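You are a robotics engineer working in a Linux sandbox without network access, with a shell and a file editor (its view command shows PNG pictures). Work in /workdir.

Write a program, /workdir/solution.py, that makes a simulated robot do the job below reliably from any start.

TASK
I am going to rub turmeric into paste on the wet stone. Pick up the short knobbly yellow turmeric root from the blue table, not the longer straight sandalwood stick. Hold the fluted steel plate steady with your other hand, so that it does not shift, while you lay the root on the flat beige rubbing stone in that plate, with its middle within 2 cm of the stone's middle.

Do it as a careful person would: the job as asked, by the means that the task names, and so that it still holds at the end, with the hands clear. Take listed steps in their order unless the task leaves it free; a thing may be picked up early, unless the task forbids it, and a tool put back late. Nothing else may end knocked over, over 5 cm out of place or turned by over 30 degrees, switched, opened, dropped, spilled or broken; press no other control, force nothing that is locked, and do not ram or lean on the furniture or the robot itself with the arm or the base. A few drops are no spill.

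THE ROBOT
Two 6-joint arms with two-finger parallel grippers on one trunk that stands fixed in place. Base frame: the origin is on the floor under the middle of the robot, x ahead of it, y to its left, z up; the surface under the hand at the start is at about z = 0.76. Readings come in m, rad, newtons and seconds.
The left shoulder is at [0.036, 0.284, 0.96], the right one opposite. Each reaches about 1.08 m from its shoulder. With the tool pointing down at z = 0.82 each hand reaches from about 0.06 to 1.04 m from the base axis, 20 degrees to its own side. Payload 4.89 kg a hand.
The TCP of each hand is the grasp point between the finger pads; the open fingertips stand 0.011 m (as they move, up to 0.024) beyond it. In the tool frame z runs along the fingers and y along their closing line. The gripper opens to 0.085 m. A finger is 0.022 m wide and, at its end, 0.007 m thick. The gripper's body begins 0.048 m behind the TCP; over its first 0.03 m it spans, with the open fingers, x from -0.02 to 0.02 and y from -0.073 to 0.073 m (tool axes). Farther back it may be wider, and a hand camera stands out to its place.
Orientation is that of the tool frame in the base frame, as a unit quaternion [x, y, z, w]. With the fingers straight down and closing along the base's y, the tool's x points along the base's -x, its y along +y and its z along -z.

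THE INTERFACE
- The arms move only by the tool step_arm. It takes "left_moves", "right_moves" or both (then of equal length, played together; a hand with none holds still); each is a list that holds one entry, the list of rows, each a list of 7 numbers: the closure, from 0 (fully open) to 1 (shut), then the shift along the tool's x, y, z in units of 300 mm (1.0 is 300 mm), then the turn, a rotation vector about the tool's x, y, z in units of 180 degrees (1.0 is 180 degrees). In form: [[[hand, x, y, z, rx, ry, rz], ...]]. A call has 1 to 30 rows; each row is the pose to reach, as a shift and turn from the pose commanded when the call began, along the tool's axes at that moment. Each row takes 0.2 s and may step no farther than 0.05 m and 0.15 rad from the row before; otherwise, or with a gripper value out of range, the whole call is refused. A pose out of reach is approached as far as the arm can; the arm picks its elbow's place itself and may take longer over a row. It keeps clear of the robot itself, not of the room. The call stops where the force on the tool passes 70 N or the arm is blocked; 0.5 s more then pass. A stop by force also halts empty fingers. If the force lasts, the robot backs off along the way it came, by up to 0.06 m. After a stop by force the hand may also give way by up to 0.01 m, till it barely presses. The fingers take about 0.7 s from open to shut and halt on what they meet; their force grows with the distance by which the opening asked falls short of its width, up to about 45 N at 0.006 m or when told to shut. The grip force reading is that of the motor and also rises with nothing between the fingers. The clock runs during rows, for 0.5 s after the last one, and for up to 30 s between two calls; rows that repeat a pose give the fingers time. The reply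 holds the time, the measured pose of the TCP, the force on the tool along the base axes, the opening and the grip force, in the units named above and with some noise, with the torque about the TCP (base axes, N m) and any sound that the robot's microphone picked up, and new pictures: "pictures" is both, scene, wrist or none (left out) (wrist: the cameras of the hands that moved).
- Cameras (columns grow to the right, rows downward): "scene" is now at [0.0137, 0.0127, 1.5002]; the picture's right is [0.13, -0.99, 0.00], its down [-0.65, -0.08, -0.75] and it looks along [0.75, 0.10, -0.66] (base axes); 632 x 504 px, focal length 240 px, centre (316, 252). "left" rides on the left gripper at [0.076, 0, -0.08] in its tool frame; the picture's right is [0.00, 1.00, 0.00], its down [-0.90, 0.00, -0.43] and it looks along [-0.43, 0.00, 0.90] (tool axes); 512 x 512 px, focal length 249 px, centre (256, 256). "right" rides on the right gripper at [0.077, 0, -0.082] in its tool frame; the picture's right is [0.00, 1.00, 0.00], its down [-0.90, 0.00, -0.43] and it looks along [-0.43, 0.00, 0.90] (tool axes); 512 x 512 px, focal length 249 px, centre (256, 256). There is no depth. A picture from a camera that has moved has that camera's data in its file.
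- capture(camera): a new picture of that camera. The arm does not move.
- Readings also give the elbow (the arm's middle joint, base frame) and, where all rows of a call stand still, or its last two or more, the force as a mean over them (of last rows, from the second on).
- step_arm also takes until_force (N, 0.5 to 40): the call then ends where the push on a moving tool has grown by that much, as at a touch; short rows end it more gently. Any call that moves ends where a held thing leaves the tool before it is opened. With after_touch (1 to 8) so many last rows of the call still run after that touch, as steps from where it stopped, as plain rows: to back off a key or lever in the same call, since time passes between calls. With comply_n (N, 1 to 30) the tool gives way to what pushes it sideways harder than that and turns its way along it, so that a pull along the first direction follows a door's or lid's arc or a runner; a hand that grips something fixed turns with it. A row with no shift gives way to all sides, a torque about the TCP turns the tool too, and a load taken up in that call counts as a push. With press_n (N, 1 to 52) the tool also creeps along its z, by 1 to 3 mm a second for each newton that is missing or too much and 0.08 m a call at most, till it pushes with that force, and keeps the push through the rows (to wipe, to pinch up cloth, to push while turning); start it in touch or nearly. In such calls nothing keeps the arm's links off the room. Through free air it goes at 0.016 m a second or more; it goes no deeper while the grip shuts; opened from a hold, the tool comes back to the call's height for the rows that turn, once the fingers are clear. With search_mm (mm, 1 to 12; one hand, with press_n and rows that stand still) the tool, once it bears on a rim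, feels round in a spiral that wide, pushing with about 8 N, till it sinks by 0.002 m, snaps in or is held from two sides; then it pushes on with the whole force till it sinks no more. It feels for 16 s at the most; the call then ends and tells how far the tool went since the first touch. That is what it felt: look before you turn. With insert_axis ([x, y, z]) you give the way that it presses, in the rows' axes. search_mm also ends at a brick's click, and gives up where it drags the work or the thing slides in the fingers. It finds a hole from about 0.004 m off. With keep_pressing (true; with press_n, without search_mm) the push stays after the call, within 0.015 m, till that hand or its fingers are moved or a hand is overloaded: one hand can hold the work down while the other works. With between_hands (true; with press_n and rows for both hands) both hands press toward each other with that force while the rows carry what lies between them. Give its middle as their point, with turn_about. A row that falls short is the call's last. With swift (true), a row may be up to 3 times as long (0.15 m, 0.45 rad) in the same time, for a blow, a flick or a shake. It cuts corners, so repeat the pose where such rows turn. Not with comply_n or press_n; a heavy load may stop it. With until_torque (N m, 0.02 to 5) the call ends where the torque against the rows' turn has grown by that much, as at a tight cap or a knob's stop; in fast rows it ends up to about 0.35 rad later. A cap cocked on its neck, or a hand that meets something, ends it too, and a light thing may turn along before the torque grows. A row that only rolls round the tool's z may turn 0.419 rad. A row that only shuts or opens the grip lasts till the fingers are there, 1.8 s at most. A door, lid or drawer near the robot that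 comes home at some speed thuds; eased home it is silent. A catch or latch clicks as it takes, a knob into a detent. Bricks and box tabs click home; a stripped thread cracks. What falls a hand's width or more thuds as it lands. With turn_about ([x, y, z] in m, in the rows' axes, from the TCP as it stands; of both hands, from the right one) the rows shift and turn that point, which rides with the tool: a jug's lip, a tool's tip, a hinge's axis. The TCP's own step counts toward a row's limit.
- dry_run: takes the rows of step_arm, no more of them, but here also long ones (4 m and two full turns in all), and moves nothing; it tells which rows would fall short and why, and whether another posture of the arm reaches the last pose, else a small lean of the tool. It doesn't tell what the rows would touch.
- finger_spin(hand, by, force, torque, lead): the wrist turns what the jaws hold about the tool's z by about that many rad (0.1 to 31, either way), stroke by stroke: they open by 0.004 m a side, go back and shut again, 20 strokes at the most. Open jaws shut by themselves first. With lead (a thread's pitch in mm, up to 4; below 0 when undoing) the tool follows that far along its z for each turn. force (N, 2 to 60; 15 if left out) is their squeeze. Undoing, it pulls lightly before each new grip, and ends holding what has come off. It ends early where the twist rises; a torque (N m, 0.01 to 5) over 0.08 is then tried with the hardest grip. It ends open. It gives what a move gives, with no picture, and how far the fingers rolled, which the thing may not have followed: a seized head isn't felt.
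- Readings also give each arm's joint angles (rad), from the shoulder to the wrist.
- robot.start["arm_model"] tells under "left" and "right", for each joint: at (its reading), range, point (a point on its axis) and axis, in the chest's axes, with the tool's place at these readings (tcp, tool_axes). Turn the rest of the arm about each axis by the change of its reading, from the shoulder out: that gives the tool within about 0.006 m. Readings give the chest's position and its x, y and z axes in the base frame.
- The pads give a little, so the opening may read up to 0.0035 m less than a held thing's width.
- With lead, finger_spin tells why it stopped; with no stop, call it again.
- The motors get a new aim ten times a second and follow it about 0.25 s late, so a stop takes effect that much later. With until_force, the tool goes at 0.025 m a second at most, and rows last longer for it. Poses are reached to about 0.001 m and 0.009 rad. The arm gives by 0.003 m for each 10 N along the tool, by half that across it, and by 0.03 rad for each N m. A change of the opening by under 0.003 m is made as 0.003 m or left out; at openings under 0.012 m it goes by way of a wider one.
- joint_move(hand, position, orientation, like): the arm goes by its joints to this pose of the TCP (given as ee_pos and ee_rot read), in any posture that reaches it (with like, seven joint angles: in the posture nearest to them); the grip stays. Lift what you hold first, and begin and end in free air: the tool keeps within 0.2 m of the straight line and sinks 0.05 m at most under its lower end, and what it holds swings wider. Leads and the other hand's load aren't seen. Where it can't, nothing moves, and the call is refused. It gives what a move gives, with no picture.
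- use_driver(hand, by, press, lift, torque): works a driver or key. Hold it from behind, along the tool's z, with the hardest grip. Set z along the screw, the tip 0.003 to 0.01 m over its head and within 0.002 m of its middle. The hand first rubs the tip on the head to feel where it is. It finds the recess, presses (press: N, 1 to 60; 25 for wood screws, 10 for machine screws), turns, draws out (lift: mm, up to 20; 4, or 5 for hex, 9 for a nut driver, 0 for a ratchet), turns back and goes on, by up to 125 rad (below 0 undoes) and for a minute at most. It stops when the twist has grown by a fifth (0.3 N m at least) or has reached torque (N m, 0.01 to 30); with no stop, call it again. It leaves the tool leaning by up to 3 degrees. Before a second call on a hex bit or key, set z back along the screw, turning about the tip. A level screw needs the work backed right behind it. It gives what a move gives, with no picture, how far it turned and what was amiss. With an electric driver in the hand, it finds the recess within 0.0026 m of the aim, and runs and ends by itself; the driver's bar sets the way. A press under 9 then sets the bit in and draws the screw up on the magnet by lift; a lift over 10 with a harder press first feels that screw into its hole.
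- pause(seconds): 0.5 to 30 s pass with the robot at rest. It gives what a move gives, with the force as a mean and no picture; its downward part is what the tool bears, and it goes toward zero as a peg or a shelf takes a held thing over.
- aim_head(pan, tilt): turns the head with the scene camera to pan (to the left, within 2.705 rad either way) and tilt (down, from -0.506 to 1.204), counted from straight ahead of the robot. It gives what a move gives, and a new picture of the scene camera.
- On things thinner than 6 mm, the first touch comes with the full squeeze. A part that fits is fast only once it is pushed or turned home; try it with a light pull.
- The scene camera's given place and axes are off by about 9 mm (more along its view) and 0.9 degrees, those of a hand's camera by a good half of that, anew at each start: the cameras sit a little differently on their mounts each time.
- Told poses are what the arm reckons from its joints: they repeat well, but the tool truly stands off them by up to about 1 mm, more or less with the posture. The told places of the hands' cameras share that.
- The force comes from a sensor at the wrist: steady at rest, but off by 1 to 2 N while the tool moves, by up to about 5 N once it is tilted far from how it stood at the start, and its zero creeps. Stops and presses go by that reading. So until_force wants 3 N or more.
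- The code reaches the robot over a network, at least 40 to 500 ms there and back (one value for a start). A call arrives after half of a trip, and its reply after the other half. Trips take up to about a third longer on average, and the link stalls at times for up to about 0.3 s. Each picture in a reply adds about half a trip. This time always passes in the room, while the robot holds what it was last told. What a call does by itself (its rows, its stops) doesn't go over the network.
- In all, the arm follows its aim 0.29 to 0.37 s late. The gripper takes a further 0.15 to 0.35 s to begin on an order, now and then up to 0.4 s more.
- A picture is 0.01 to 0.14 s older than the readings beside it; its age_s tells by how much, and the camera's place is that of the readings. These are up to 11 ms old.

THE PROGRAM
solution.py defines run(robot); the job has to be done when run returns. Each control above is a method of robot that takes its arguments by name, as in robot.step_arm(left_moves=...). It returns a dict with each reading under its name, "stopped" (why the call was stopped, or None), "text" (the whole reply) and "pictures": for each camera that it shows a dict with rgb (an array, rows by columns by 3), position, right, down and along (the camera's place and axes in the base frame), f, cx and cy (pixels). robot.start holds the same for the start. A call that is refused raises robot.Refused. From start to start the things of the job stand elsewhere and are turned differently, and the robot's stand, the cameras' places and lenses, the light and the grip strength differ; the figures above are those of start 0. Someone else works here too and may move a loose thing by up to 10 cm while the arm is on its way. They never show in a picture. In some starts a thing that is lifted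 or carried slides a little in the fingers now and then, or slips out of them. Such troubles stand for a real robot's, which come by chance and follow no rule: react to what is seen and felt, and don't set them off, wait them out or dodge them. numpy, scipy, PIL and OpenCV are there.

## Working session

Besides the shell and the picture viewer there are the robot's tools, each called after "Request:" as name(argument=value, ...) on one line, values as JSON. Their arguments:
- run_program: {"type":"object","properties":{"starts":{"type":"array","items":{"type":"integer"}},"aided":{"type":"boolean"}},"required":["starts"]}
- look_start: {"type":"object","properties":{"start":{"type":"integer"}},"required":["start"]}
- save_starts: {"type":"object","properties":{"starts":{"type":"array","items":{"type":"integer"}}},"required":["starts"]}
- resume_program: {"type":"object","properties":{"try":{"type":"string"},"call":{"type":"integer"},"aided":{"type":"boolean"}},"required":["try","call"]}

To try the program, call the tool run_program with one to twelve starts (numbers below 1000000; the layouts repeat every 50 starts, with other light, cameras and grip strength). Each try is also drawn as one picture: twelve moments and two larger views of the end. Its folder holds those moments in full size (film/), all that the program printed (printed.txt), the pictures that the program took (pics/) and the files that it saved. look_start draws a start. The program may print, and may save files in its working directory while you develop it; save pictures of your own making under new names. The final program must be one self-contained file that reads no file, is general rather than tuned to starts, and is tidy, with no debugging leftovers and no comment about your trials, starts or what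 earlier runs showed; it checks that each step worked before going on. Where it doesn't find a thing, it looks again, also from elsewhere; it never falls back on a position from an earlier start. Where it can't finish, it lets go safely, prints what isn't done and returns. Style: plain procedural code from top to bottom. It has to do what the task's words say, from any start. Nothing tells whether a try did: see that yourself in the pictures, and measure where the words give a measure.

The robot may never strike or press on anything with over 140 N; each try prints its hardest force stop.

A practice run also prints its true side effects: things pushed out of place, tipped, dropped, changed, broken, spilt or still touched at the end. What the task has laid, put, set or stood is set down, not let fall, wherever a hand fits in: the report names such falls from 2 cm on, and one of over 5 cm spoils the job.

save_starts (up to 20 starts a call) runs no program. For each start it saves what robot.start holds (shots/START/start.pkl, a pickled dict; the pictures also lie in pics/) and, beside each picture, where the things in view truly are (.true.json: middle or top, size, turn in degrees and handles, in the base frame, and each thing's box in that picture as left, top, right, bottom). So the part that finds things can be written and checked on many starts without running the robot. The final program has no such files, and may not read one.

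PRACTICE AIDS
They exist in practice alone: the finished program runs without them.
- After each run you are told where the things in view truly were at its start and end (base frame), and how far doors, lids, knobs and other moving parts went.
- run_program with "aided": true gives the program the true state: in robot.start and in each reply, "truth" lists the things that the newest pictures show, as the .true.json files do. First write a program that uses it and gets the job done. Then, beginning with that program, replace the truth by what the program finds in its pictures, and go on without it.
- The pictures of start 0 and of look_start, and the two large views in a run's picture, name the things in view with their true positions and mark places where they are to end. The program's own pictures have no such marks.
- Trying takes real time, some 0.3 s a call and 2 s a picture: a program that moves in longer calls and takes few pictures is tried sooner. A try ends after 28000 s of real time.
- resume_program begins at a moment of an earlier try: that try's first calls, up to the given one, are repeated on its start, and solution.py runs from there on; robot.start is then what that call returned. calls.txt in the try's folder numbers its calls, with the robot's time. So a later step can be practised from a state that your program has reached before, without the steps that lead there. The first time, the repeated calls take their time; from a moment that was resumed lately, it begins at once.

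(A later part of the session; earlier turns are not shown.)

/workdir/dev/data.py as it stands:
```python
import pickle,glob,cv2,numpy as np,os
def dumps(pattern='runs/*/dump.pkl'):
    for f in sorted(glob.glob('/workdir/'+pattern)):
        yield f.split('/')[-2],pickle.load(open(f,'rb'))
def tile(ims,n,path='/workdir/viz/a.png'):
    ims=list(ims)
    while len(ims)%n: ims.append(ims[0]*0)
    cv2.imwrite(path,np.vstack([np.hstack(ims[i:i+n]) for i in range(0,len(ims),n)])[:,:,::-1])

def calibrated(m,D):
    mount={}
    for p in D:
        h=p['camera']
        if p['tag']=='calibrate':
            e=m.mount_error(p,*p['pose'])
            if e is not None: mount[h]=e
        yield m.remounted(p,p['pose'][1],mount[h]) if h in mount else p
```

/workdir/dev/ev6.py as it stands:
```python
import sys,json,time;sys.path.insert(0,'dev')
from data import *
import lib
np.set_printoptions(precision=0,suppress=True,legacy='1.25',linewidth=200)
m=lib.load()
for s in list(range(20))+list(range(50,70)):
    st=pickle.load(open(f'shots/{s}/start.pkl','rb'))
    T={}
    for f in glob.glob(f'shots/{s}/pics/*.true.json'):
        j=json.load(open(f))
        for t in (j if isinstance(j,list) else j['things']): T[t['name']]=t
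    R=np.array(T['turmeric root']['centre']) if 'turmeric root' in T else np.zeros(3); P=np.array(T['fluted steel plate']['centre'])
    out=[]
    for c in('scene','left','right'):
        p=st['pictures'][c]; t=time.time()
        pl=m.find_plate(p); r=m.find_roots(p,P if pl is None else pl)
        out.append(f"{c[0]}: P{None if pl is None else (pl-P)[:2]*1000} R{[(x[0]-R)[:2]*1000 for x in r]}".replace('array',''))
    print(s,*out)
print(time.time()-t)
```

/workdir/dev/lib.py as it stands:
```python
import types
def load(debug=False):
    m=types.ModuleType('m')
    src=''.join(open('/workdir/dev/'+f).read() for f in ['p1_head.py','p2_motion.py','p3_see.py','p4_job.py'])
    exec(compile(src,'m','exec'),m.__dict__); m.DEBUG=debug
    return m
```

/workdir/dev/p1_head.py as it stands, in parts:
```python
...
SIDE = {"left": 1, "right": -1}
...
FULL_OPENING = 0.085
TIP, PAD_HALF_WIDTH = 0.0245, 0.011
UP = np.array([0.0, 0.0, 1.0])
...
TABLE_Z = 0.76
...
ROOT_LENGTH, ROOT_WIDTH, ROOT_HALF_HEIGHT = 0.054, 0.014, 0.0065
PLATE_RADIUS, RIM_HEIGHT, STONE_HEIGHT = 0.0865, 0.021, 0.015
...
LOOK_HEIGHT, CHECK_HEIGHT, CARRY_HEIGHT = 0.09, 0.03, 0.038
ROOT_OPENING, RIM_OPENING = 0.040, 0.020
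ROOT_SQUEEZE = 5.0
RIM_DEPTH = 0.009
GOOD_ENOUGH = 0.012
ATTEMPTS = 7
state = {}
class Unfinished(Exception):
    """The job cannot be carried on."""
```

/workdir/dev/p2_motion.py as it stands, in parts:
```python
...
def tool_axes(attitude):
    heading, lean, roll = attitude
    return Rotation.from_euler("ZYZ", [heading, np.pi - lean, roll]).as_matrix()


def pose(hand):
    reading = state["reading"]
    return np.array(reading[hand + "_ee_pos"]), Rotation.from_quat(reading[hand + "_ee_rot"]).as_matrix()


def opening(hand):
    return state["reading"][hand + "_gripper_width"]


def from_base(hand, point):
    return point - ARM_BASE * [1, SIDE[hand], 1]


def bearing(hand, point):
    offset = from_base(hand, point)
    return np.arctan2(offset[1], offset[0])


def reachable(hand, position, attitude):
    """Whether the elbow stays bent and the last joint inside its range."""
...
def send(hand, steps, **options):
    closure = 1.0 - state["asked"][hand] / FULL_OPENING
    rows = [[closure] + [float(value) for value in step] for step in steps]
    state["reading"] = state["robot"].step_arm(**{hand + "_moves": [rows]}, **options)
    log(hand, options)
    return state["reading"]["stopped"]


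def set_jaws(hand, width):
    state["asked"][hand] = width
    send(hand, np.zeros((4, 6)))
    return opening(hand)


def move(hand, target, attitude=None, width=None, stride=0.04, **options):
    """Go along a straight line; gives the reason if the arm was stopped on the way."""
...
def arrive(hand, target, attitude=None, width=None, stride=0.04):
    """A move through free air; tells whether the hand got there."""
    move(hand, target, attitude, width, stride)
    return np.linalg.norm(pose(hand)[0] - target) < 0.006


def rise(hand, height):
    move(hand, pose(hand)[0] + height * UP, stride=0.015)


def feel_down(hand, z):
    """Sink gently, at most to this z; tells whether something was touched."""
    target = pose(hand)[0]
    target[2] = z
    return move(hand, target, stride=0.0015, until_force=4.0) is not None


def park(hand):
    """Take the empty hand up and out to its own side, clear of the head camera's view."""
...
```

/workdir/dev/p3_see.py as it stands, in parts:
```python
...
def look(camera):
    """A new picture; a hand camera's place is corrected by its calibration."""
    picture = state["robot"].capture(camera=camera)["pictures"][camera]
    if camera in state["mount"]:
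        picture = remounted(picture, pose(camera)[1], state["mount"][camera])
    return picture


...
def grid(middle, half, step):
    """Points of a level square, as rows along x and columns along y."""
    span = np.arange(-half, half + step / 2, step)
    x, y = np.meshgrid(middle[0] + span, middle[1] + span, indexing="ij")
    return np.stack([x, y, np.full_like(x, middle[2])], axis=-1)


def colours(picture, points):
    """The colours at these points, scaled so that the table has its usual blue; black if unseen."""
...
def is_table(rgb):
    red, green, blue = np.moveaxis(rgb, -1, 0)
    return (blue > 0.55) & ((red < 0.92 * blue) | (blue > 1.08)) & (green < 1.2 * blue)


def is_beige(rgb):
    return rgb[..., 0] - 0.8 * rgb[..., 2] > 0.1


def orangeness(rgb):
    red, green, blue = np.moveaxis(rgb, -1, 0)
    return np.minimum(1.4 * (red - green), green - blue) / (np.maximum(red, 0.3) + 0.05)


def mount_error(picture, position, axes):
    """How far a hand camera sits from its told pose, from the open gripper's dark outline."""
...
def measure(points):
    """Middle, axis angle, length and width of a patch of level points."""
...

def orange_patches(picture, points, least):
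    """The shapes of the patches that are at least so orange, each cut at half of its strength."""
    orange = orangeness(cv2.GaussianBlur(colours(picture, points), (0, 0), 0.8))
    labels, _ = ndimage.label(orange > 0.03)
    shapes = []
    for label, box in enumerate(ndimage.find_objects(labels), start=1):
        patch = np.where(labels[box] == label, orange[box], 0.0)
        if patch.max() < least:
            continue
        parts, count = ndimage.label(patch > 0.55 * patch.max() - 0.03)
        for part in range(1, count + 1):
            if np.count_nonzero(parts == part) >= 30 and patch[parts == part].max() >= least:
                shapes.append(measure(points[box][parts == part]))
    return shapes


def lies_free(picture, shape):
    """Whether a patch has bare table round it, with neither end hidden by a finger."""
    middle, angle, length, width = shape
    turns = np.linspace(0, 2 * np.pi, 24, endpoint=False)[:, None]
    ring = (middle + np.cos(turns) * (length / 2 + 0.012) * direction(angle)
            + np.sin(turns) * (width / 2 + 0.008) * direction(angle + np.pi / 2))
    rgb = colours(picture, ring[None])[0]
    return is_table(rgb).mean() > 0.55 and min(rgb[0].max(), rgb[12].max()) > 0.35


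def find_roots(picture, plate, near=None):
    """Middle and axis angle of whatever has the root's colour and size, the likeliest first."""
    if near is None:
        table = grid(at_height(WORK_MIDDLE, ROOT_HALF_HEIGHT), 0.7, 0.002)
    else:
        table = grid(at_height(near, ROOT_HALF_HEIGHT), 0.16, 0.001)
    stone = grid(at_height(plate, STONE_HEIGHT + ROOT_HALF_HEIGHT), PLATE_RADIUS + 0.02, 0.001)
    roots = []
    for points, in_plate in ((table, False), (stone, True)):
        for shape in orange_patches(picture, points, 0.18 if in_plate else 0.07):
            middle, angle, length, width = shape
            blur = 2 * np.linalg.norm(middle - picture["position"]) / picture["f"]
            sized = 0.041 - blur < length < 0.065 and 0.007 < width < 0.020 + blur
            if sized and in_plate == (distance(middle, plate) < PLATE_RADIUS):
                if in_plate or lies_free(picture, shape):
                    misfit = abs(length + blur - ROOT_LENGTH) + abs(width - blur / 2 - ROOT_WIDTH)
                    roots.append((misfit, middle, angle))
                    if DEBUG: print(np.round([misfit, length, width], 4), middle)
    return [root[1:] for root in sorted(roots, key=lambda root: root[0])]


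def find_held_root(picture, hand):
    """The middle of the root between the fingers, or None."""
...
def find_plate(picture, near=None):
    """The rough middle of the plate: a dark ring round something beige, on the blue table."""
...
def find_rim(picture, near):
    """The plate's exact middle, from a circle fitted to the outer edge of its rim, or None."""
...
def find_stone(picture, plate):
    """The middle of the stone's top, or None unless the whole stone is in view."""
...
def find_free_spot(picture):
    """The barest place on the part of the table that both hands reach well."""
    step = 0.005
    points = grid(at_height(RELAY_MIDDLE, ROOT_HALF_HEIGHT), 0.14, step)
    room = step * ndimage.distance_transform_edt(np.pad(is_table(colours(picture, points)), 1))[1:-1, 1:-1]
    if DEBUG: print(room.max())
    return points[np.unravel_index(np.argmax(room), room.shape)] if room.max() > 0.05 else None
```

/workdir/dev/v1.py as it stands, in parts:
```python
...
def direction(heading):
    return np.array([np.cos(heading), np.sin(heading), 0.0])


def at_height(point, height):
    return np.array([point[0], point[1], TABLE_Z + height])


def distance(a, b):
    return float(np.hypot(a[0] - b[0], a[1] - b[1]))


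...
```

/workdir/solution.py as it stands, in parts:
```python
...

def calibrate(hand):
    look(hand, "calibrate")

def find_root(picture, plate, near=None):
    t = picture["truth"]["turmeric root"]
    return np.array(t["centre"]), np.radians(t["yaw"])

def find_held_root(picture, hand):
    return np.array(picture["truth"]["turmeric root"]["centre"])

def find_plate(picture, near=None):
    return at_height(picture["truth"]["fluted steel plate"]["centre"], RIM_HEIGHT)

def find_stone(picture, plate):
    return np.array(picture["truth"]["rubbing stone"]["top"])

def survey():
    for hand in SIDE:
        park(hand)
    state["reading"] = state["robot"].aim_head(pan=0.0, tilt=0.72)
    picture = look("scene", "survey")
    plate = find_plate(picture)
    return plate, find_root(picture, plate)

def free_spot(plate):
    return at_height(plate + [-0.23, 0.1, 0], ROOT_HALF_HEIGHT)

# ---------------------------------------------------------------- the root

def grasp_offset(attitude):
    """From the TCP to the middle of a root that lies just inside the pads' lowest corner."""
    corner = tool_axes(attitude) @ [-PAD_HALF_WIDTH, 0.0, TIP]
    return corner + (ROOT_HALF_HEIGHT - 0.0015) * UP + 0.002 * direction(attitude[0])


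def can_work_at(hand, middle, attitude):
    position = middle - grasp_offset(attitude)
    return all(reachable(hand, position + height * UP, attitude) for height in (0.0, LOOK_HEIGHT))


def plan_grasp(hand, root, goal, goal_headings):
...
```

```bash
cd /workdir; cat > dev/g3.py <<'E'
import sys,json;sys.path.insert(0,'dev')
from data import *
import lib
np.set_printoptions(precision=3,suppress=True,legacy='1.25',linewidth=200)
m=lib.load(True)
ims=[]
L=[]
for n,tag in [('010_start3','survey'),('010_start1','root0.03')]:
    D=pickle.load(open(f'runs/{n}/dump.pkl','rb'))
    for p in calibrated(m,D):
        if p['tag']==tag: L.append((n,p,np.array(p['truth']['turmeric root']['centre'])))
for s in(7,14,19,69):
    st=pickle.load(open(f'shots/{s}/start.pkl','rb'));T={}
    for f in glob.glob(f'shots/{s}/pics/*.true.json'):
        j=json.load(open(f))
        for t in (j if isinstance(j,list) else j['things']): T[t['name']]=t
    L.append((s,st['pictures']['scene'],np.array(T['turmeric root']['centre'])))
for n,p,R in L:
    g=m.grid(R,.16,.001); c=m.colours(p,g); im=np.clip(c*170,0,255).astype(np.uint8)
    o=m.orangeness(c); print(n,o[120:200,120:200].max(),[(s,m.lies_free(p,s)) for s in m.orange_patches(p,g,.07)])
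    im2=np.dstack([np.clip(o*800,0,255).astype(np.uint8)]*3)
    ims+=[cv2.resize(i[::-1,::-1],None,fx=1.2,fy=1.2) for i in(im,im2)]
tile(ims,4)
E
python dev/g3.py
```

```text
010_start3 0.27491874 [((array([ 0.713, -0.047,  0.767]), 1.5740007261259217, 0.0419862618264731, 0.01650702603003644), False)]
010_start1 0.35816577 [((array([0.806, 0.111, 0.767]), 1.5679322581236894, 0.05000128424157932, 0.012865528662574422), True), ((array([0.897, 0.207, 0.767]), -2.611595765712107, 0.020057090726800425, 0.009282329248903739), True), ((array([0.937, 0.119, 0.767]), 2.2943069593021232, 0.04158532869025318, 0.01489616005173709), True), ((array([0.948, 0.139, 0.767]), 1.4804470485816186, 0.020925174041494687, 0.015330330793049457), False), ((array([0.963, 0.124, 0.767]), 1.6363170239771625, 0.021004700134029074, 0.008646956417070648), False), ((array([0.962, 0.264, 0.767]), 1.6290281791009675, 0.016223135550871595, 0.008706510940995643), True)]
7 0.26202804 [((array([ 0.569, -0.025,  0.767]), 1.5684686085859556, 0.3159394234018822, 0.004072364689185852), False), ((array([ 0.701, -0.027,  0.767]), 1.5767311613902153, 0.03799529511515867, 0.016076275578217118), False)]
14 0.29808608 [((array([0.745, 0.227, 0.767]), 1.514030146010531, 0.041280928634184554, 0.016086110203771428), False), ((array([0.879, 0.118, 0.767]), 2.7985195388655733, 0.015393595763586378, 0.01203744137903813), True)]
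19 0.28341833 [((array([ 0.804, -0.135,  0.767]), 1.586467179839804, 0.042114876838485096, 0.017372854337932887), False)]
69 0.27715895 [((array([ 0.762, -0.14 ,  0.767]), 1.5736064208576512, 0.0400248518717741, 0.01782262235859926), False)]
```

View /workdir/viz/a.png

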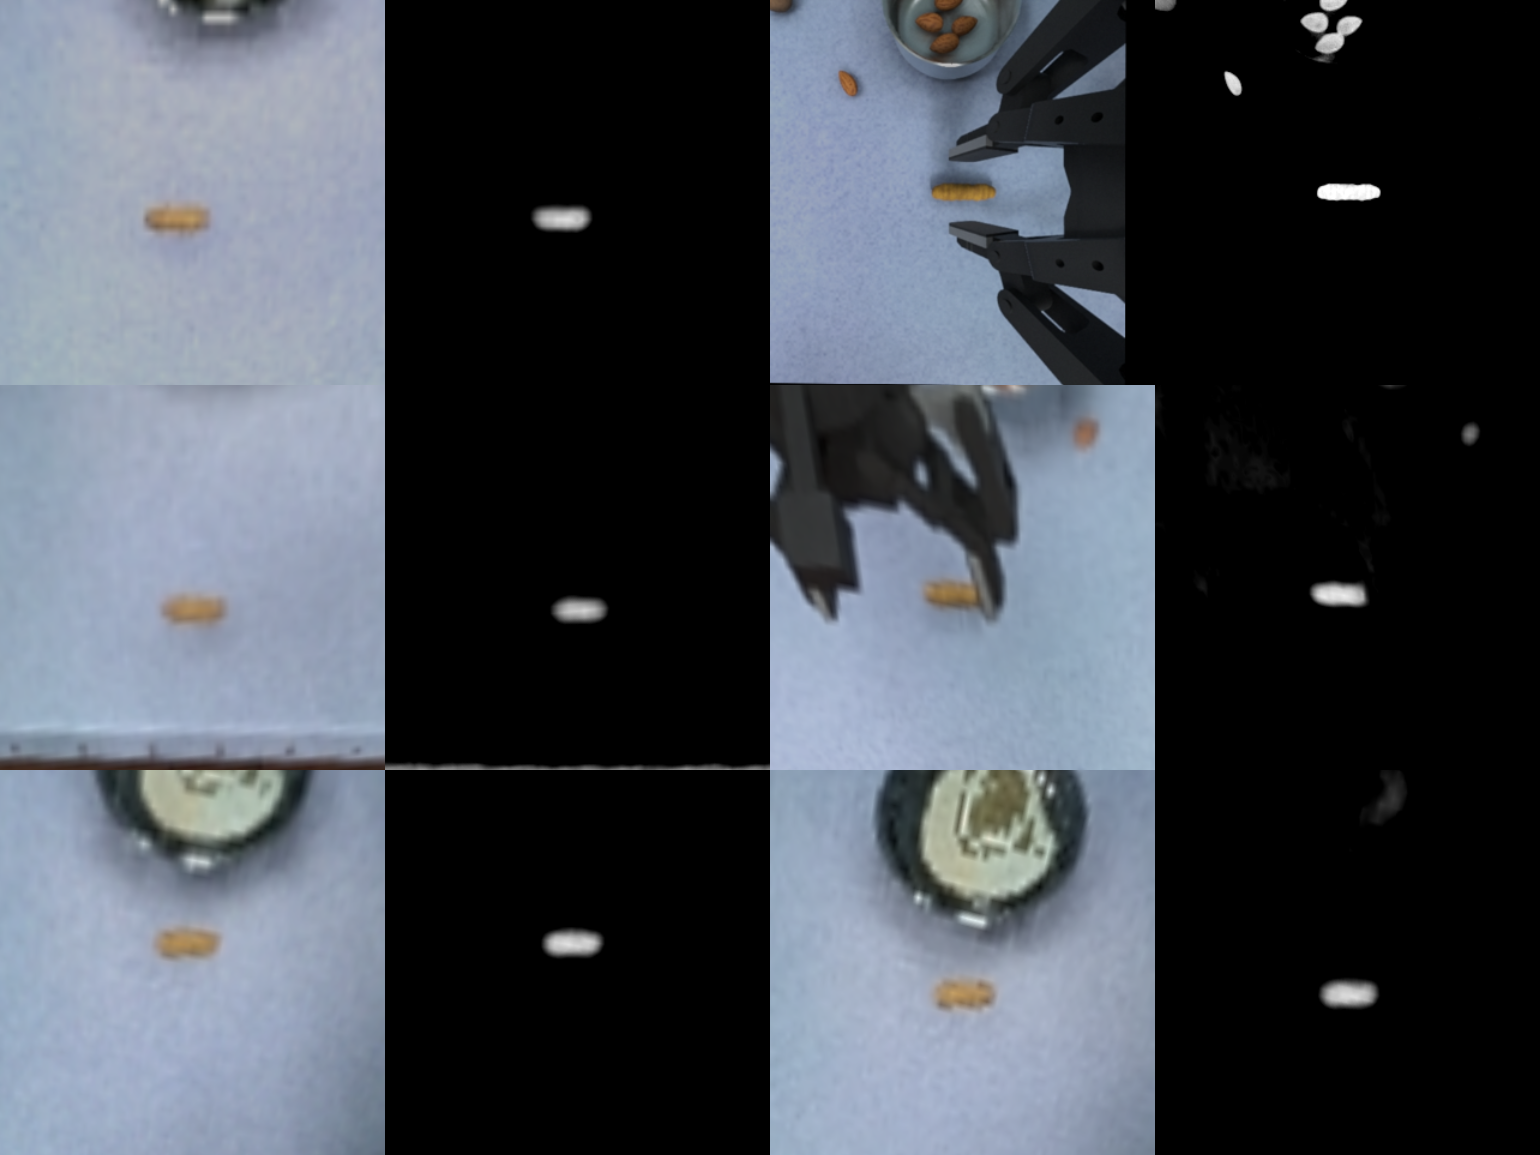

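```bash
cd /workdir; python - <<'E'
s=open('dev/p3_see.py').read()
s=s.replace("(red < 0.92 * blue) | (blue > 1.08)","(red < 0.97 * blue) | (blue > 1.08)")
s=s.replace("def lies_free(picture, shape):","def lies_free(picture, shape, gap):")
s=s.replace("(length / 2 + 0.012)","(length / 2 + gap + 0.003)").replace("(width / 2 + 0.008)","(width / 2 + gap)")
s=s.replace("lies_free(picture, shape):\n                    misfit","lies_free(picture, shape, 0.006 + blur):\n                    misfit")
open('dev/p3_see.py','w').write(s)
E
cat > dev/ev7.py <<'E'
import sys,json;sys.path.insert(0,'dev')
from data import *
import lib
np.set_printoptions(precision=2,suppress=True,legacy='1.25',linewidth=200)
m=lib.load()
L=[]
for n,D in dumps():
    for p in calibrated(m,D):
        if p['tag'] in('survey','root0.09','root0.03','calibrate'): L.append((p['camera']=='scene',p,np.array(p['truth']['turmeric root']['centre'] if 'turmeric root' in p['truth'] else [0,0,0]),np.array(p['truth'].get('fluted steel plate',{'centre':[1,-.1,0]})['centre'])))
for s in list(range(20))+list(range(50,70)):
    st=pickle.load(open(f'shots/{s}/start.pkl','rb'));T={}
    for f in glob.glob(f'shots/{s}/pics/*.true.json'):
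        j=json.load(open(f))
        for t in (j if isinstance(j,list) else j['things']): T[t['name']]=t
    for c in st['pictures']: L.append((c=='scene',st['pictures'][c],np.array(T['turmeric root']['centre']),np.array(T['fluted steel plate']['centre'])))
G={}
for sc,p,R,P in L:
    g=m.grid(m.at_height(m.WORK_MIDDLE,.0065),.7,.002)
    for s in m.orange_patches(p,g,.07):
        if s[2]<.028 or s[2]>.12: continue
        c=m.colours(p,np.linspace(s[0]-.3*s[2]*m.direction(s[1]),s[0]+.3*s[2]*m.direction(s[1]),9)[None])[0].mean(0)
        k='root' if m.distance(s[0],R)<.05 else 'sandal' if m.distance(s[0],P+[.065,.366,0])<.06 else 'almond' if m.distance(s[0],P+[-.03,.18,0])<.08 else 'other'
        G.setdefault((sc,k),[]).append([(c[1]-c[2])/(c[0]-c[1]),m.orangeness(c),s[2]*100,s[3]*100,m.lies_free(p,s,.014 if sc else .008)])
for k in sorted(G): a=np.array(G[k],float); print(k,len(a),*np.percentile(a,[0,5,50,95,100],axis=0).T)
E
python dev/ev7.py
```

```text
(False, 'almond') 2 [1.06 1.09 1.38 1.66 1.7 ] [0.06 0.06 0.08 0.09 0.1 ] [3.11 3.14 3.48 3.81 3.85] [1.39 1.4  1.52 1.64 1.65] [0. 0. 0. 0. 0.]
(False, 'other') 249 [0.19 0.29 0.74 6.23 9.1 ] [0.02 0.08 0.17 0.25 0.36] [ 2.8   3.02  5.87 10.3  11.97] [0.24 0.5  1.81 4.1  8.  ] [0. 0. 0. 1. 1.]
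(False, 'root') 79 [0.98 1.72 1.93 2.17 2.22] [0.26 0.27 0.3  0.32 0.34] [3.09 4.6  5.   5.26 9.01] [1.08 1.23 1.41 1.75 1.93] [0. 0. 1. 1. 1.]
(False, 'sandal') 44 [1.34 1.47 1.66 1.93 1.99] [0.21 0.22 0.24 0.26 0.26] [ 3.5   4.36  9.29 10.13 10.47] [1.56 1.61 1.79 2.47 2.87] [0. 0. 1. 1. 1.]
(True, 'almond') 3 [0.65 0.65 0.68 0.79 0.8 ] [0.07 0.08 0.18 0.21 0.21] [2.91 3.02 3.97 4.41 4.46] [1.63 1.69 2.28 3.72 3.88] [0. 0. 0. 0. 0.]
(True, 'other') 250 [ 0.18  0.25  0.63  6.4  15.88] [0.03 0.07 0.19 0.23 0.33] [ 2.82  2.96  4.58 10.49 11.89] [0.51 0.65 1.65 3.99 5.57] [0. 0. 0. 1. 1.]
(True, 'root') 49 [1.26 1.34 1.56 1.87 1.93] [0.2  0.22 0.26 0.29 0.31] [3.4  3.8  4.2  4.61 4.82] [1.37 1.39 1.63 1.82 1.9 ] [0. 1. 1. 1. 1.]
(True, 'sandal') 39 [1.22 1.34 1.56 1.74 1.77] [0.1  0.13 0.21 0.24 0.25] [2.88 4.09 8.25 9.07 9.51] [1.32 1.44 1.7  1.97 2.13] [0. 0. 1. 1. 1.]
```

```bash
cd /workdir; python - <<'E'
s=open('dev/p3_see.py').read()
a=s.index('def orange_patches('); b=s.index('def lies_free(')
s=s[:a]+'''def yellow_patches(picture, points, least):
    """The shapes of the orange-yellow patches of at least this strength, each cut at half of its own."""
    rgb = cv2.GaussianBlur(colours(picture, points), (0, 0), 0.8)
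    orange = orangeness(rgb)
    labels, _ = ndimage.label(orange > 0.03)
    shapes = []
    for label, box in enumerate(ndimage.find_objects(labels), start=1):
        patch = np.where(labels[box] == label, orange[box], 0.0)
        if patch.max() < least:
            continue
        parts, count = ndimage.label(patch > 0.55 * patch.max() - 0.03)
        for part in range(1, count + 1):
            cells = parts == part
            red, green, blue = np.average(rgb[box][cells], axis=0, weights=patch[cells] ** 2)
            brown = green - blue < 0.95 * (red - green)
            if np.count_nonzero(cells) >= 30 and patch[cells].max() >= least and not brown:
                shapes.append(measure(points[box][cells]))
    return shapes


'''+s[b:]
s=s.replace("orange_patches(picture, points, 0.18 if in_plate else 0.07)","yellow_patches(picture, points, 0.18 if in_plate else 0.12)")
s=s.replace("    return rgb[..., 0] - 0.8 * rgb[..., 2] > 0.1","    red, green, blue = np.moveaxis(rgb, -1, 0)\n    return (red - 0.8 * blue > 0.1) & (green - blue > 0.5 * (red - green))")
open('dev/p3_see.py','w').write(s)
E
python dev/ev2.py; python dev/ev6.py
```

```text
010_start2 end many [(array([ 0.9, -0.1,  0.8]), -2.693951250432217), (array([ 0.8, -0.7,  0.8]), 1.4213440071634706)]
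survey plate 9 / 9 mean [-14.4   1.6] sd [19.6  9.6] max [45. 16.] 010_start2 MISS []
survey root 9 / 9 mean [-9.6 -2.2] sd [16.4 11.2] max [31.9 21.1] 010_start2 MISS []
root0.09 root 9 / 9 mean [-0.5  0.1] sd [0.9 0.8] max [1.8 1. ] 010_start3 MISS []
root0.09 angle 9 / 9 mean [-0.1] sd [0.2] max [0.4] 005_start0 MISS []
root0.03 root 9 / 9 mean [-0.4  0.3] sd [0.9 0.7] max [1.6 1.2] 010_start2 MISS []
root0.03 angle 9 / 9 mean [-0.1] sd [0.2] max [0.5] 005_start0 MISS []
plate_far 9 / 9 mean [-0.7 -1.4] sd [0.9 1.1] max [2.5 2.6] 010_start3 MISS []
plate_near 9 / 9 mean [-2.2  1. ] sd [1.8 2.1] max [5.5 5.4] 010_start11 MISS []
stone stone 9 / 9 mean [5.1 3. ] sd [0.9 1.3] max [6.4 4.5] 010_start4 MISS []
held 9 / 9 mean [0.2 1.2] sd [0.8 1.1] max [1.4 2.4] 010_start3 MISS []
laid root 9 / 9 mean [0.4 0.7] sd [0.7 1.2] max [1.3 2.2] 010_start3 MISS []
laid angle 9 / 9 mean [-0.4] sd [0.4] max [1.] 010_start3 MISS []
laid stone 9 / 9 mean [5.5 3.5] sd [0.7 1.4] max [6.4 5.4] 010_start6 MISS []
end plate 9 / 9 mean [-15.8   2.2] sd [20.6  9.6] max [51. 17.] 010_start2 MISS []
end root 9 / 9 mean [-10.9   2.3] sd [21.3 10.2] max [46.8 19.1] 010_start2 MISS []
0 s: P[-5.  6.] R[([-1., -6.])] l: PNone R[([ 4., -3.])] r: P[10. -4.] R[]
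1 s: P[-10.   1.] R[([-2.,  5.])] l: PNone R[] r: P[-15.  -9.] R[]
2 s: P[-50.  16.] R[([-34.,  11.]), ([ 144., -692.])] l: PNone R[([ -8., -10.])] r: P[ 5. -4.] R[([3., 0.])]
3 s: P[-25.  16.] R[([-22.,  13.])] l: P[0. 6.] R[([3., 5.])] r: P[-35.  -9.] R[([-9., -5.])]
4 s: P[25.  1.] R[([21.,  3.])] l: PNone R[([-9.,  2.])] r: PNone R[([ 2., -5.])]
5 s: P[-35.  -4.] R[([-12.,  -6.])] l: PNone R[([-9., -5.])] r: P[-5.  1.] R[]
6 s: P[-15. -14.] R[([-12., -19.])] l: PNone R[([ 2., -7.])] r: PNone R[]
7 s: P[-35.  -4.] R[([-27.,  -2.])] l: PNone R[([-4.,  7.])] r: PNone R[([ -2., -12.])]
8 s: P[-10.   1.] R[([-8., -2.])] l: PNone R[([2., 4.])] r: P[-5.  1.] R[]
9 s: P[0. 6.] R[([1., 6.]), ([ 199., -689.])] l: P[-25.   1.] R[([ 0., -1.])] r: PNone R[]
10 s: P[0. 6.] R[([-5.,  2.])] l: PNone R[([ 0., -4.])] r: P[-10.   1.] R[]
11 s: P[-15.  -4.] R[([-15., -14.])] l: PNone R[([-13.,   3.])] r: P[-10.  -9.] R[]
12 s: P[10. -9.] R[([ 7., -7.])] l: P[10.  6.] R[([ 1., -8.])] r: P[  5. -19.] R[([-5., -0.])]
13 s: P[ 10. -24.] R[([ 10., -21.])] l: PNone R[([-1.,  3.])] r: P[-10.  -4.] R[([ 0., -2.])]
14 s: P[-15.   1.] R[] l: P[-15.  21.] R[([-3.,  1.])] r: P[-35.  -4.] R[]
15 s: P[  5. -14.] R[([ 4., -3.])] l: PNone R[([-6., -4.])] r: P[-5.  1.] R[]
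16 s: P[ 10. -14.] R[([12., -5.])] l: PNone R[([6., 1.])] r: P[ 5. -9.] R[]
17 s: P[ 0. -4.] R[([-0., -4.])] l: PNone R[([-2., -5.])] r: P[-35. -14.] R[]
18 s: P[-10. -14.] R[([ -9., -15.])] l: PNone R[([-4.,  7.])] r: P[-5. -4.] R[]
19 s: P[20.  1.] R[([16.,  4.])] l: PNone R[] r: PNone R[([-0.,  0.])]
50 s: P[-30.  21.] R[([-16.,  13.])] l: PNone R[([-5.,  6.])] r: PNone R[]
51 s: P[20.  1.] R[([12.,  5.])] l: P[-5.  1.] R[([ 1., -3.])] r: P[-15.  -9.] R[]
52 s: P[30. -9.] R[([24., -3.])] l: PNone R[([2., 4.])] r: P[-15.  -4.] R[]
53 s: P[ 0. 11.] R[([ 2., 11.])] l: P[-15.   1.] R[] r: P[-5. -4.] R[]
54 s: P[-5.  1.] R[([2., 8.])] l: PNone R[([-5.,  3.])] r: PNone R[([ 3., -4.])]
55 s: P[-30.  -9.] R[([-15., -14.])] l: PNone R[([-7., -4.])] r: P[  0. -14.] R[]
56 s: P[20. -9.] R[] l: PNone R[([-8.,  1.])] r: P[ 0. -4.] R[]
57 s: P[-5. 21.] R[([-4., 18.])] l: P[-35.  11.] R[] r: PNone R[([ -8., -11.])]
58 s: P[15.  6.] R[([25.,  5.])] l: PNone R[([-9.,  3.])] r: P[-5.  6.] R[]
59 s: P[-5. -9.] R[([-3., -3.])] l: PNone R[] r: P[-5. -9.] R[([ 2., -2.])]
60 s: P[15. 16.] R[([ 8., 17.])] l: PNone R[([-10.,  -5.])] r: PNone R[]
61 s: P[15. 11.] R[([12., 10.])] l: P[-5. 21.] R[([3., 1.])] r: P[ 0. 11.] R[]
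62 s: P[ 0. 11.] R[([4., 8.])] l: P[-5. -4.] R[([ 0., -8.])] r: P[-15.   1.] R[([-4.,  7.])]
63 s: P[20.  6.] R[([17.,  9.])] l: PNone R[([ 4., -2.])] r: PNone R[]
64 s: P[ 5. -4.] R[([7., 4.])] l: PNone R[([-3.,  1.])] r: P[-20.  -9.] R[]
65 s: P[-25. -14.] R[([-21., -16.])] l: PNone R[([ 1., -5.])] r: P[10. -4.] R[]
66 s: P[20.  1.] R[([15.,  0.])] l: PNone R[([6., 2.])] r: P[0. 6.] R[]
67 s: P[-25.  -4.] R[([-12.,  -8.])] l: PNone R[([-2.,  2.])] r: PNone R[]
68 s: P[ 10. -24.] R[([ 11., -17.])] l: PNone R[([-4., -3.])] r: P[-20.   1.] R[]
69 s: P[-35.  -4.] R[([-26.,  -1.])] l: PNone R[] r: P[-15.  -9.] R[([ -1., -10.])]
0.07700181007385254
```

```bash
cd /workdir; cp dev/p4_job.py dev/p4_job_old.py; python - <<'E'
s=open('dev/p2_motion.py').read()
s=s.replace("    log(hand, options)\n","")
open('dev/p2_motion.py','w').write(s)

s=open('dev/p3_see.py').read()
s=s.replace("ROOT_HALF_HEIGHT), 0.7, 0.002)","ROOT_HALF_HEIGHT), 0.6, 0.002)")
s=s.replace("roots.append((misfit, middle, angle))","roots.append((0.0 if in_plate else misfit, middle, angle))")
s+='''

def calibrate(hand):
    """Find where the hand's camera really sits, with bright table behind the open fingers."""
    for x, y in ((0.60, 0.30), (0.66, 0.18), (0.66, 0.42)):
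        move(hand, at_height((x, y * SIDE[hand]), 0.14))
        error = mount_error(look(hand), *pose(hand))
        if error is not None:
            state["mount"][hand] = error
            return
    raise Unfinished("the %s hand's camera does not show its fingers clearly" % hand)


def overviews():
    """Pictures of the table: from the head, then from above by either hand."""
    for hand in SIDE:
        park(hand)
    for pan, tilt in ((0.0, 0.72), (0.4, 0.9), (-0.4, 0.9)):
        state["reading"] = state["robot"].aim_head(pan=pan, tilt=tilt)
        yield state["reading"]["pictures"]["scene"]
    for x in (0.80, 0.60):
        for hand in SIDE:
            move(hand, at_height((x, 0.17 * SIDE[hand]), 0.28), np.zeros(3))
            picture = look(hand)
            park(hand)
            yield picture


def survey(doubtful):
    """The plate's rough middle and the root; a root at a doubtful place is the last choice."""
    plate, sightings = None, []
    for picture in overviews():
        seen = find_plate(picture)
        plate = plate if seen is None else seen
        if plate is None:
            continue
        for root in find_roots(picture, plate):
            if all(distance(root[0], place) > 0.03 for place in doubtful):
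                return plate, root
            sightings.append((plate, root))
    if not sightings:
        raise Unfinished("the %s cannot be found" % ("plate" if plate is None else "turmeric root"))
    return sightings[0]
'''
open('dev/p3_see.py','w').write(s)
E
cat > dev/p4_job.py <<'E'
# ---------------------------------------------------------------- the root

def grasp_offset(attitude):
    """From the TCP to the middle of a root that lies just inside the pads' lowest corner."""
    corner = tool_axes(attitude) @ [-PAD_HALF_WIDTH, 0.0, TIP]
    return corner + (ROOT_HALF_HEIGHT - 0.0015) * UP + 0.002 * direction(attitude[0])


def can_work_at(hand, middle, attitude):
    position = middle - grasp_offset(attitude)
    return all(reachable(hand, position + height * UP, attitude) for height in (0.0, LOOK_HEIGHT))


def plan_grasp(hand, root, goal, goal_headings):
    """The attitudes for taking the root and for laying it at the goal, or None.

    The hand leans along the root, and equally at both places, so that both
    fingertips are level and the root comes down flat.
    """
    middle, axis = root
    roll_now = state["attitude"][hand][2]
    for skew in np.radians([0, -12, 12]):
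        for lean in np.radians([25, 30, 35, 40, 45]):
            for roll in sorted((np.pi, -np.pi), key=lambda value: abs(value - roll_now)):
                takes = [((axis + skew + flip + np.pi) % (2 * np.pi) - np.pi, lean, roll) for flip in (0, np.pi)]
                takes = [take for take in takes if can_work_at(hand, middle, take)]
                lays = [(heading, lean, roll) for heading in goal_headings]
                lays = [lay for lay in lays if can_work_at(hand, goal, lay)]
                if takes and lays:
                    return min(takes, key=lambda take: abs(take[0] - bearing(hand, middle))), lays[0]
    return None


def holds_root(hand):
    squeeze = state["reading"][hand + "_finger_force"]
    return squeeze > ROOT_SQUEEZE and opening(hand) > max(0.007, state["asked"][hand] + 0.0005)


def grip_root(hand):
    """Close in small steps, as a hard grip would crush the root; tells whether it is held."""
    while not holds_root(hand) and state["asked"][hand] > 0.008:
        set_jaws(hand, min(0.0175, state["asked"][hand] - 0.0031))
    return holds_root(hand)


def hover_over_root(hand, root, plate, goal, goal_headings):
    """Follow the root with the hand camera until it lies still between the open fingers.

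    Gives its middle and the attitudes for taking and laying it, or None.
    """
    close = False
    for _ in range(7):
        plan = plan_grasp(hand, root, goal, goal_headings)
        if plan is None:
            return None
        take, lay = plan
        grasp = root[0] - grasp_offset(take)
        close = close and distance(grasp, pose(hand)[0]) < 0.06 and abs(take[0] - state["attitude"][hand][0]) < 0.4
        height, width = (CHECK_HEIGHT, ROOT_OPENING) if close else (LOOK_HEIGHT, FULL_OPENING)
        if pose(hand)[0][2] < grasp[2] + height - 0.02:
            rise(hand, LOOK_HEIGHT - CHECK_HEIGHT)
        if not arrive(hand, grasp + height * UP, take, width):
            return None
        seen = find_roots(look(hand), plate, near=root[0])
        if not seen and not close:
            return None
        if seen:
            unmoved = distance(seen[0][0], root[0]) < 0.005 and abs(np.sin(seen[0][1] - root[1])) < 0.15
            root = seen[0]
            if unmoved and close:
                return root[0], take, lay
        close = bool(seen)
    return None


def pick_up(hand, root, plate, goal, goal_headings):
    """Take the root and lift it; gives the attitude for laying it at the goal, or None."""
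    found = hover_over_root(hand, root, plate, goal, goal_headings)
    if found is None:
        return None
    middle, take, lay = found
    grasp = middle - grasp_offset(take)
    if move(hand, grasp + 0.005 * UP, stride=0.005, until_force=5.0) is None:
        if not feel_down(hand, grasp[2] - 0.016):
            return None
    rise(hand, 0.003)
    if grip_root(hand):
        state["taken_from"] = middle, take
        rise(hand, CARRY_HEIGHT - (middle[2] - ROOT_HALF_HEIGHT - TABLE_Z))
        if grip_root(hand):
            return lay
    return None


def carry(hand, point, attitude):
    """Bring the root low over this point; tells whether it is still in the fingers."""
    middle = at_height(point, CARRY_HEIGHT + ROOT_HALF_HEIGHT)
    return arrive(hand, middle - grasp_offset(attitude), attitude, stride=0.025) and grip_root(hand)


def set_down(hand, goal):
    """Lower the root until it rests with its middle at the goal, let go, and lift the hand."""
    offset = grasp_offset(state["attitude"][hand])
    held = find_held_root(look(hand), hand)
    if held is not None:
        offset[:2] = (held - pose(hand)[0])[:2]
    if move(hand, goal - offset + 0.007 * UP, stride=0.005, until_force=5.0) is None and holds_root(hand):
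        feel_down(hand, (goal - offset)[2] - 0.016)
    kept = holds_root(hand)
    set_jaws(hand, ROOT_OPENING)
    rise(hand, 0.04)
    return kept


def bring_nearer(root, plate):
    """Move a root that lies awkwardly to a bare place in front, lying across; tells whether it did."""
    spot = find_free_spot(look("scene"))
    if spot is None:
        raise Unfinished("there is no room to take the turmeric root anew")
    headings = (np.pi / 2, -np.pi / 2)
    for hand in sorted(SIDE, key=lambda name: np.linalg.norm(from_base(name, root[0]))):
        if plan_grasp(hand, root, spot, headings):
            lay = pick_up(hand, root, plate, spot, headings)
            return lay is not None and carry(hand, spot, lay) and set_down(hand, spot)
    return False


# ---------------------------------------------------------------- the plate

def rim_grip(plate, attitude):
    """The TCP's place when the pads lie above and below the plate's nearest lip."""
    return plate - PLATE_RADIUS * direction(attitude[0]) + (RIM_DEPTH - TIP) * tool_axes(attitude)[:, 2]


def holds_rim(hand):
    return state["asked"][hand] == 0.0 and 0.003 < opening(hand) < 0.011


def release_plate(hand):
    set_jaws(hand, RIM_OPENING)
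    here, axes = pose(hand)
    move(hand, here - 0.04 * axes[:, 2], stride=0.008)
    state["at_rim"] = None


def hold_plate(hand, plate):
    """Pinch the plate's rim; gives the plate's middle, or None."""
    for height in (0.08, 0.08, 0.11, 0.06, 0.14):
        attitude = (bearing(hand, plate), np.radians(46), SIDE[hand] * np.pi / 2)
        back = -tool_axes(attitude)[:, 2]
        if not arrive(hand, rim_grip(plate, attitude) + 0.05 * back + height * UP, attitude, RIM_OPENING):
            return None
        seen = find_rim(look(hand), near=plate)
        if seen is None:
            continue
        plate = seen
        if not reachable(hand, rim_grip(plate, attitude), attitude):
            return None
        if not arrive(hand, rim_grip(plate, attitude) + 0.03 * back, stride=0.025):
            return None
        seen = find_rim(look(hand), near=plate)
        if seen is None or distance(seen, plate) > 0.011:
            continue
        state["at_rim"] = hand
        if move(hand, rim_grip(plate, attitude), stride=0.004, until_force=4.0) is None:
            set_jaws(hand, 0.011)
            set_jaws(hand, 0.0)
            if holds_rim(hand):
                return plate
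        release_plate(hand)
    return None


def locate_stone(hand, plate, attitude):
    """Look past the held root into the plate; gives the middle of the stone's top, or None."""
    for short in (0.115, 0.095, 0.135):
        if not carry(hand, plate - short * direction(attitude[0]), attitude):
            return None
        stone = find_stone(look(hand), plate)
        if stone is not None:
            return stone
    return None


def lies_well(hand, plate):
    """Look down on the stone; tells whether the root lies on its middle."""
    forward = direction(state["attitude"][hand][0])
    for back, up in ((0.06, 0.04), (0.02, 0.03), (-0.04, 0.03)):
        move(hand, pose(hand)[0] - back * forward + up * UP, width=FULL_OPENING, stride=0.02)
        picture = look(hand)
        roots, stone = find_roots(picture, plate, near=plate), find_stone(picture, plate)
        if roots and stone is not None:
            print("The root lies %.0f mm from the stone's middle." % (1000 * distance(roots[0][0], stone)))
            return distance(roots[0][0], stone) < GOOD_ENOUGH
    return False


def lay_on_stone(layer, holder, plate, lay):
    """With the root in hand: hold the plate, lay the root, and tell whether it lies well."""
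    if not carry(layer, plate - 0.21 * direction(lay[0]), lay):
        return False
    plate = hold_plate(holder, plate)
    if plate is None:
        return False
    stone = locate_stone(layer, plate, lay)
    if stone is None or not carry(layer, stone, lay) or not holds_rim(holder):
        return False
    return set_down(layer, stone + ROOT_HALF_HEIGHT * UP) and holds_rim(holder) and lies_well(layer, plate)


# ---------------------------------------------------------------- the job

def clear_hands():
    """Let go of the plate, put back a root that is still held, and take both hands away."""
    holder = state["at_rim"]
    if holder:
        release_plate(holder)
    for hand in sorted(SIDE, key=holds_root):
        if holds_root(hand) and carry(hand, *state["taken_from"]):
            set_down(hand, state["taken_from"][0])
        if holds_root(hand):
            feel_down(hand, TABLE_Z + 0.015)
        if state["asked"][hand] < RIM_OPENING:
            set_jaws(hand, ROOT_OPENING)
        park(hand)


def do_job():
    for hand in SIDE:
        calibrate(hand)
    doubtful = []
    plate, root = survey(doubtful)
    for _ in range(ATTEMPTS):
        layer, holder = sorted(SIDE, key=lambda hand: np.linalg.norm(from_base(hand, plate)))
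        goal = at_height(plate, STONE_HEIGHT + ROOT_HALF_HEIGHT)
        headings = [bearing(layer, plate) - 0.2 * SIDE[layer]]
        if plan_grasp(layer, root, goal, headings):
            lay = pick_up(layer, root, plate, goal, headings)
            taken = lay is not None
            laid = taken and lay_on_stone(layer, holder, plate, lay)
        else:
            taken, laid = bring_nearer(root, plate), False
        doubtful = [] if taken else doubtful + [root[0]]
        clear_hands()
        plate, root = survey(doubtful)
        if laid and distance(root[0], plate) < 0.03:
            return
    raise Unfinished("the turmeric root could not be laid on the middle of the stone")


def run(robot):
    state.update(robot=robot, reading=robot.start, at_rim=None, taken_from=None, mount={},
                 asked={hand: FULL_OPENING for hand in SIDE},
                 attitude={hand: np.zeros(3) for hand in SIDE})
    try:
        do_job()
        print("Done: the turmeric root lies on the stone.")
    except (Unfinished, robot.Refused) as reason:
        print("Not done: the root is not laid on the stone;", reason)
        clear_hands()
E
cat > dev/p5_log.py <<'E'


# ---------------------------------------------------------------- development log
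import pickle, sys, time
_run = run
class Logged:
    def __init__(self, robot):
        self.robot, self.start, self.Refused = robot, robot.start, robot.Refused
        self.dump, self.known, self.n = [], {}, 0
        self.out = open("log.txt", "w", buffering=1)
        self.note(robot.start)
    def note(self, reply):
        for t in reply.get("truth") or []:
            if t["name"] == "rubbing stone" and "top" not in t: continue
            self.known[t["name"]] = t
    def __getattr__(self, name):
        def call(**kw):
            r = getattr(self.robot, name)(**kw); self.n += 1
            f = sys._getframe(1); stack = []
            while f and f.f_code.co_name != "_run" and len(stack) < 7:
                stack.append(f.f_code.co_name); f = f.f_back
            stack = [s for s in stack if s not in ("send", "move", "arrive", "do_job", "run", "look")][:3]
            self.note(r)
            if name == "step_arm":
                h = "left" if "left_moves" in kw else "right"
                print(self.n, r["time_s"], h, "<".join(stack), r[h + "_ee_pos"], "F", r[h + "_contact_force"], "w", r[h + "_gripper_width"], r[h + "_finger_force"], (r["stopped"] or "")[:110], file=self.out)
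            for c, p in (r.get("pictures") or {}).items():
                p = dict(p); p["truth"] = dict(self.known); p["camera"] = c
                tag = {"overviews": "survey", "locate_stone": "stone", "set_down": "held", "lies_well": "laid"}.get(stack[0], stack[0])
                if c != "scene":
                    p["pose"] = pose(c); p["opening"] = opening(c)
                    if tag == "hover_over_root": tag = "root0.09" if p["opening"] > 0.06 else "root0.03"
                    if tag == "hold_plate": tag = "plate_far" if p["pose"][0][2] > 0.86 else "plate_near"
                p["tag"] = tag; self.dump.append(p)
                T = self.known
                print(self.n, "  look", c, tag, *[(k[:6], T[k].get("centre"), T[k].get("yaw"), T[k].get("tilt")) for k in ("turmeric root", "fluted steel plate") if k in T], file=self.out)
            return r
        return call
def _watch(name, log):
    g = globals(); f = g[name]
    def w(*a, **k):
        r = f(*a, **k)
        with np.printoptions(precision=4, suppress=True, legacy="1.25"):
            print("      ", name, "->", str(r).replace("array", "").replace("\n", ""), file=log.out)
        return r
    g[name] = w
def run(robot):
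    log = Logged(robot)
    for n in ("mount_error", "find_roots", "find_rim", "find_stone", "find_held_root", "find_free_spot", "survey", "pick_up", "hold_plate", "lay_on_stone", "bring_nearer"):
        _watch(n, log)
    try:
        _run(log)
    finally:
        pickle.dump(log.dump, open("dump.pkl", "wb"))
        print("calls", log.n, "time", state["reading"]["time_s"])
E
cat > dev/build.py <<'E'
import sys
parts=[open('/workdir/dev/'+f).read().rstrip('\n') for f in ['p1_head.py','p2_motion.py','p3_see.py','p4_job.py']]
src='\n\n\n'.join(parts)+'\n'
src=''.join(l for l in src.splitlines(True) if 'DEBUG' not in l)
if len(sys.argv)>1 and sys.argv[1]=='dev':
    for f in sys.argv[2:]: src+='\n'+open('/workdir/dev/'+f).read()
    src+=open('/workdir/dev/p5_log.py').read()
open('/workdir/solution.py','w').write(src)
compile(src,'s','exec')
E
sed -i "s/src=''.join(/src='\\\\n'.join(/" dev/lib.py; python dev/build.py dev; python dev/ev2.py | head -4; python -m pyflakes solution.py 2>&1 | head
```

```text
survey plate 9 / 9 mean [-14.4   1.6] sd [19.6  9.6] max [45. 16.] 010_start2 MISS []
survey root 9 / 9 mean [-9.6 -2.2] sd [16.4 11.2] max [31.9 21.1] 010_start2 MISS []
root0.09 root 9 / 9 mean [-0.5  0.1] sd [0.9 0.8] max [1.8 1. ] 010_start3 MISS []
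root0.09 angle 9 / 9 mean [-0.1] sd [0.2] max [0.4] 005_start0 MISS []
python3.13: No module named pyflakes
```

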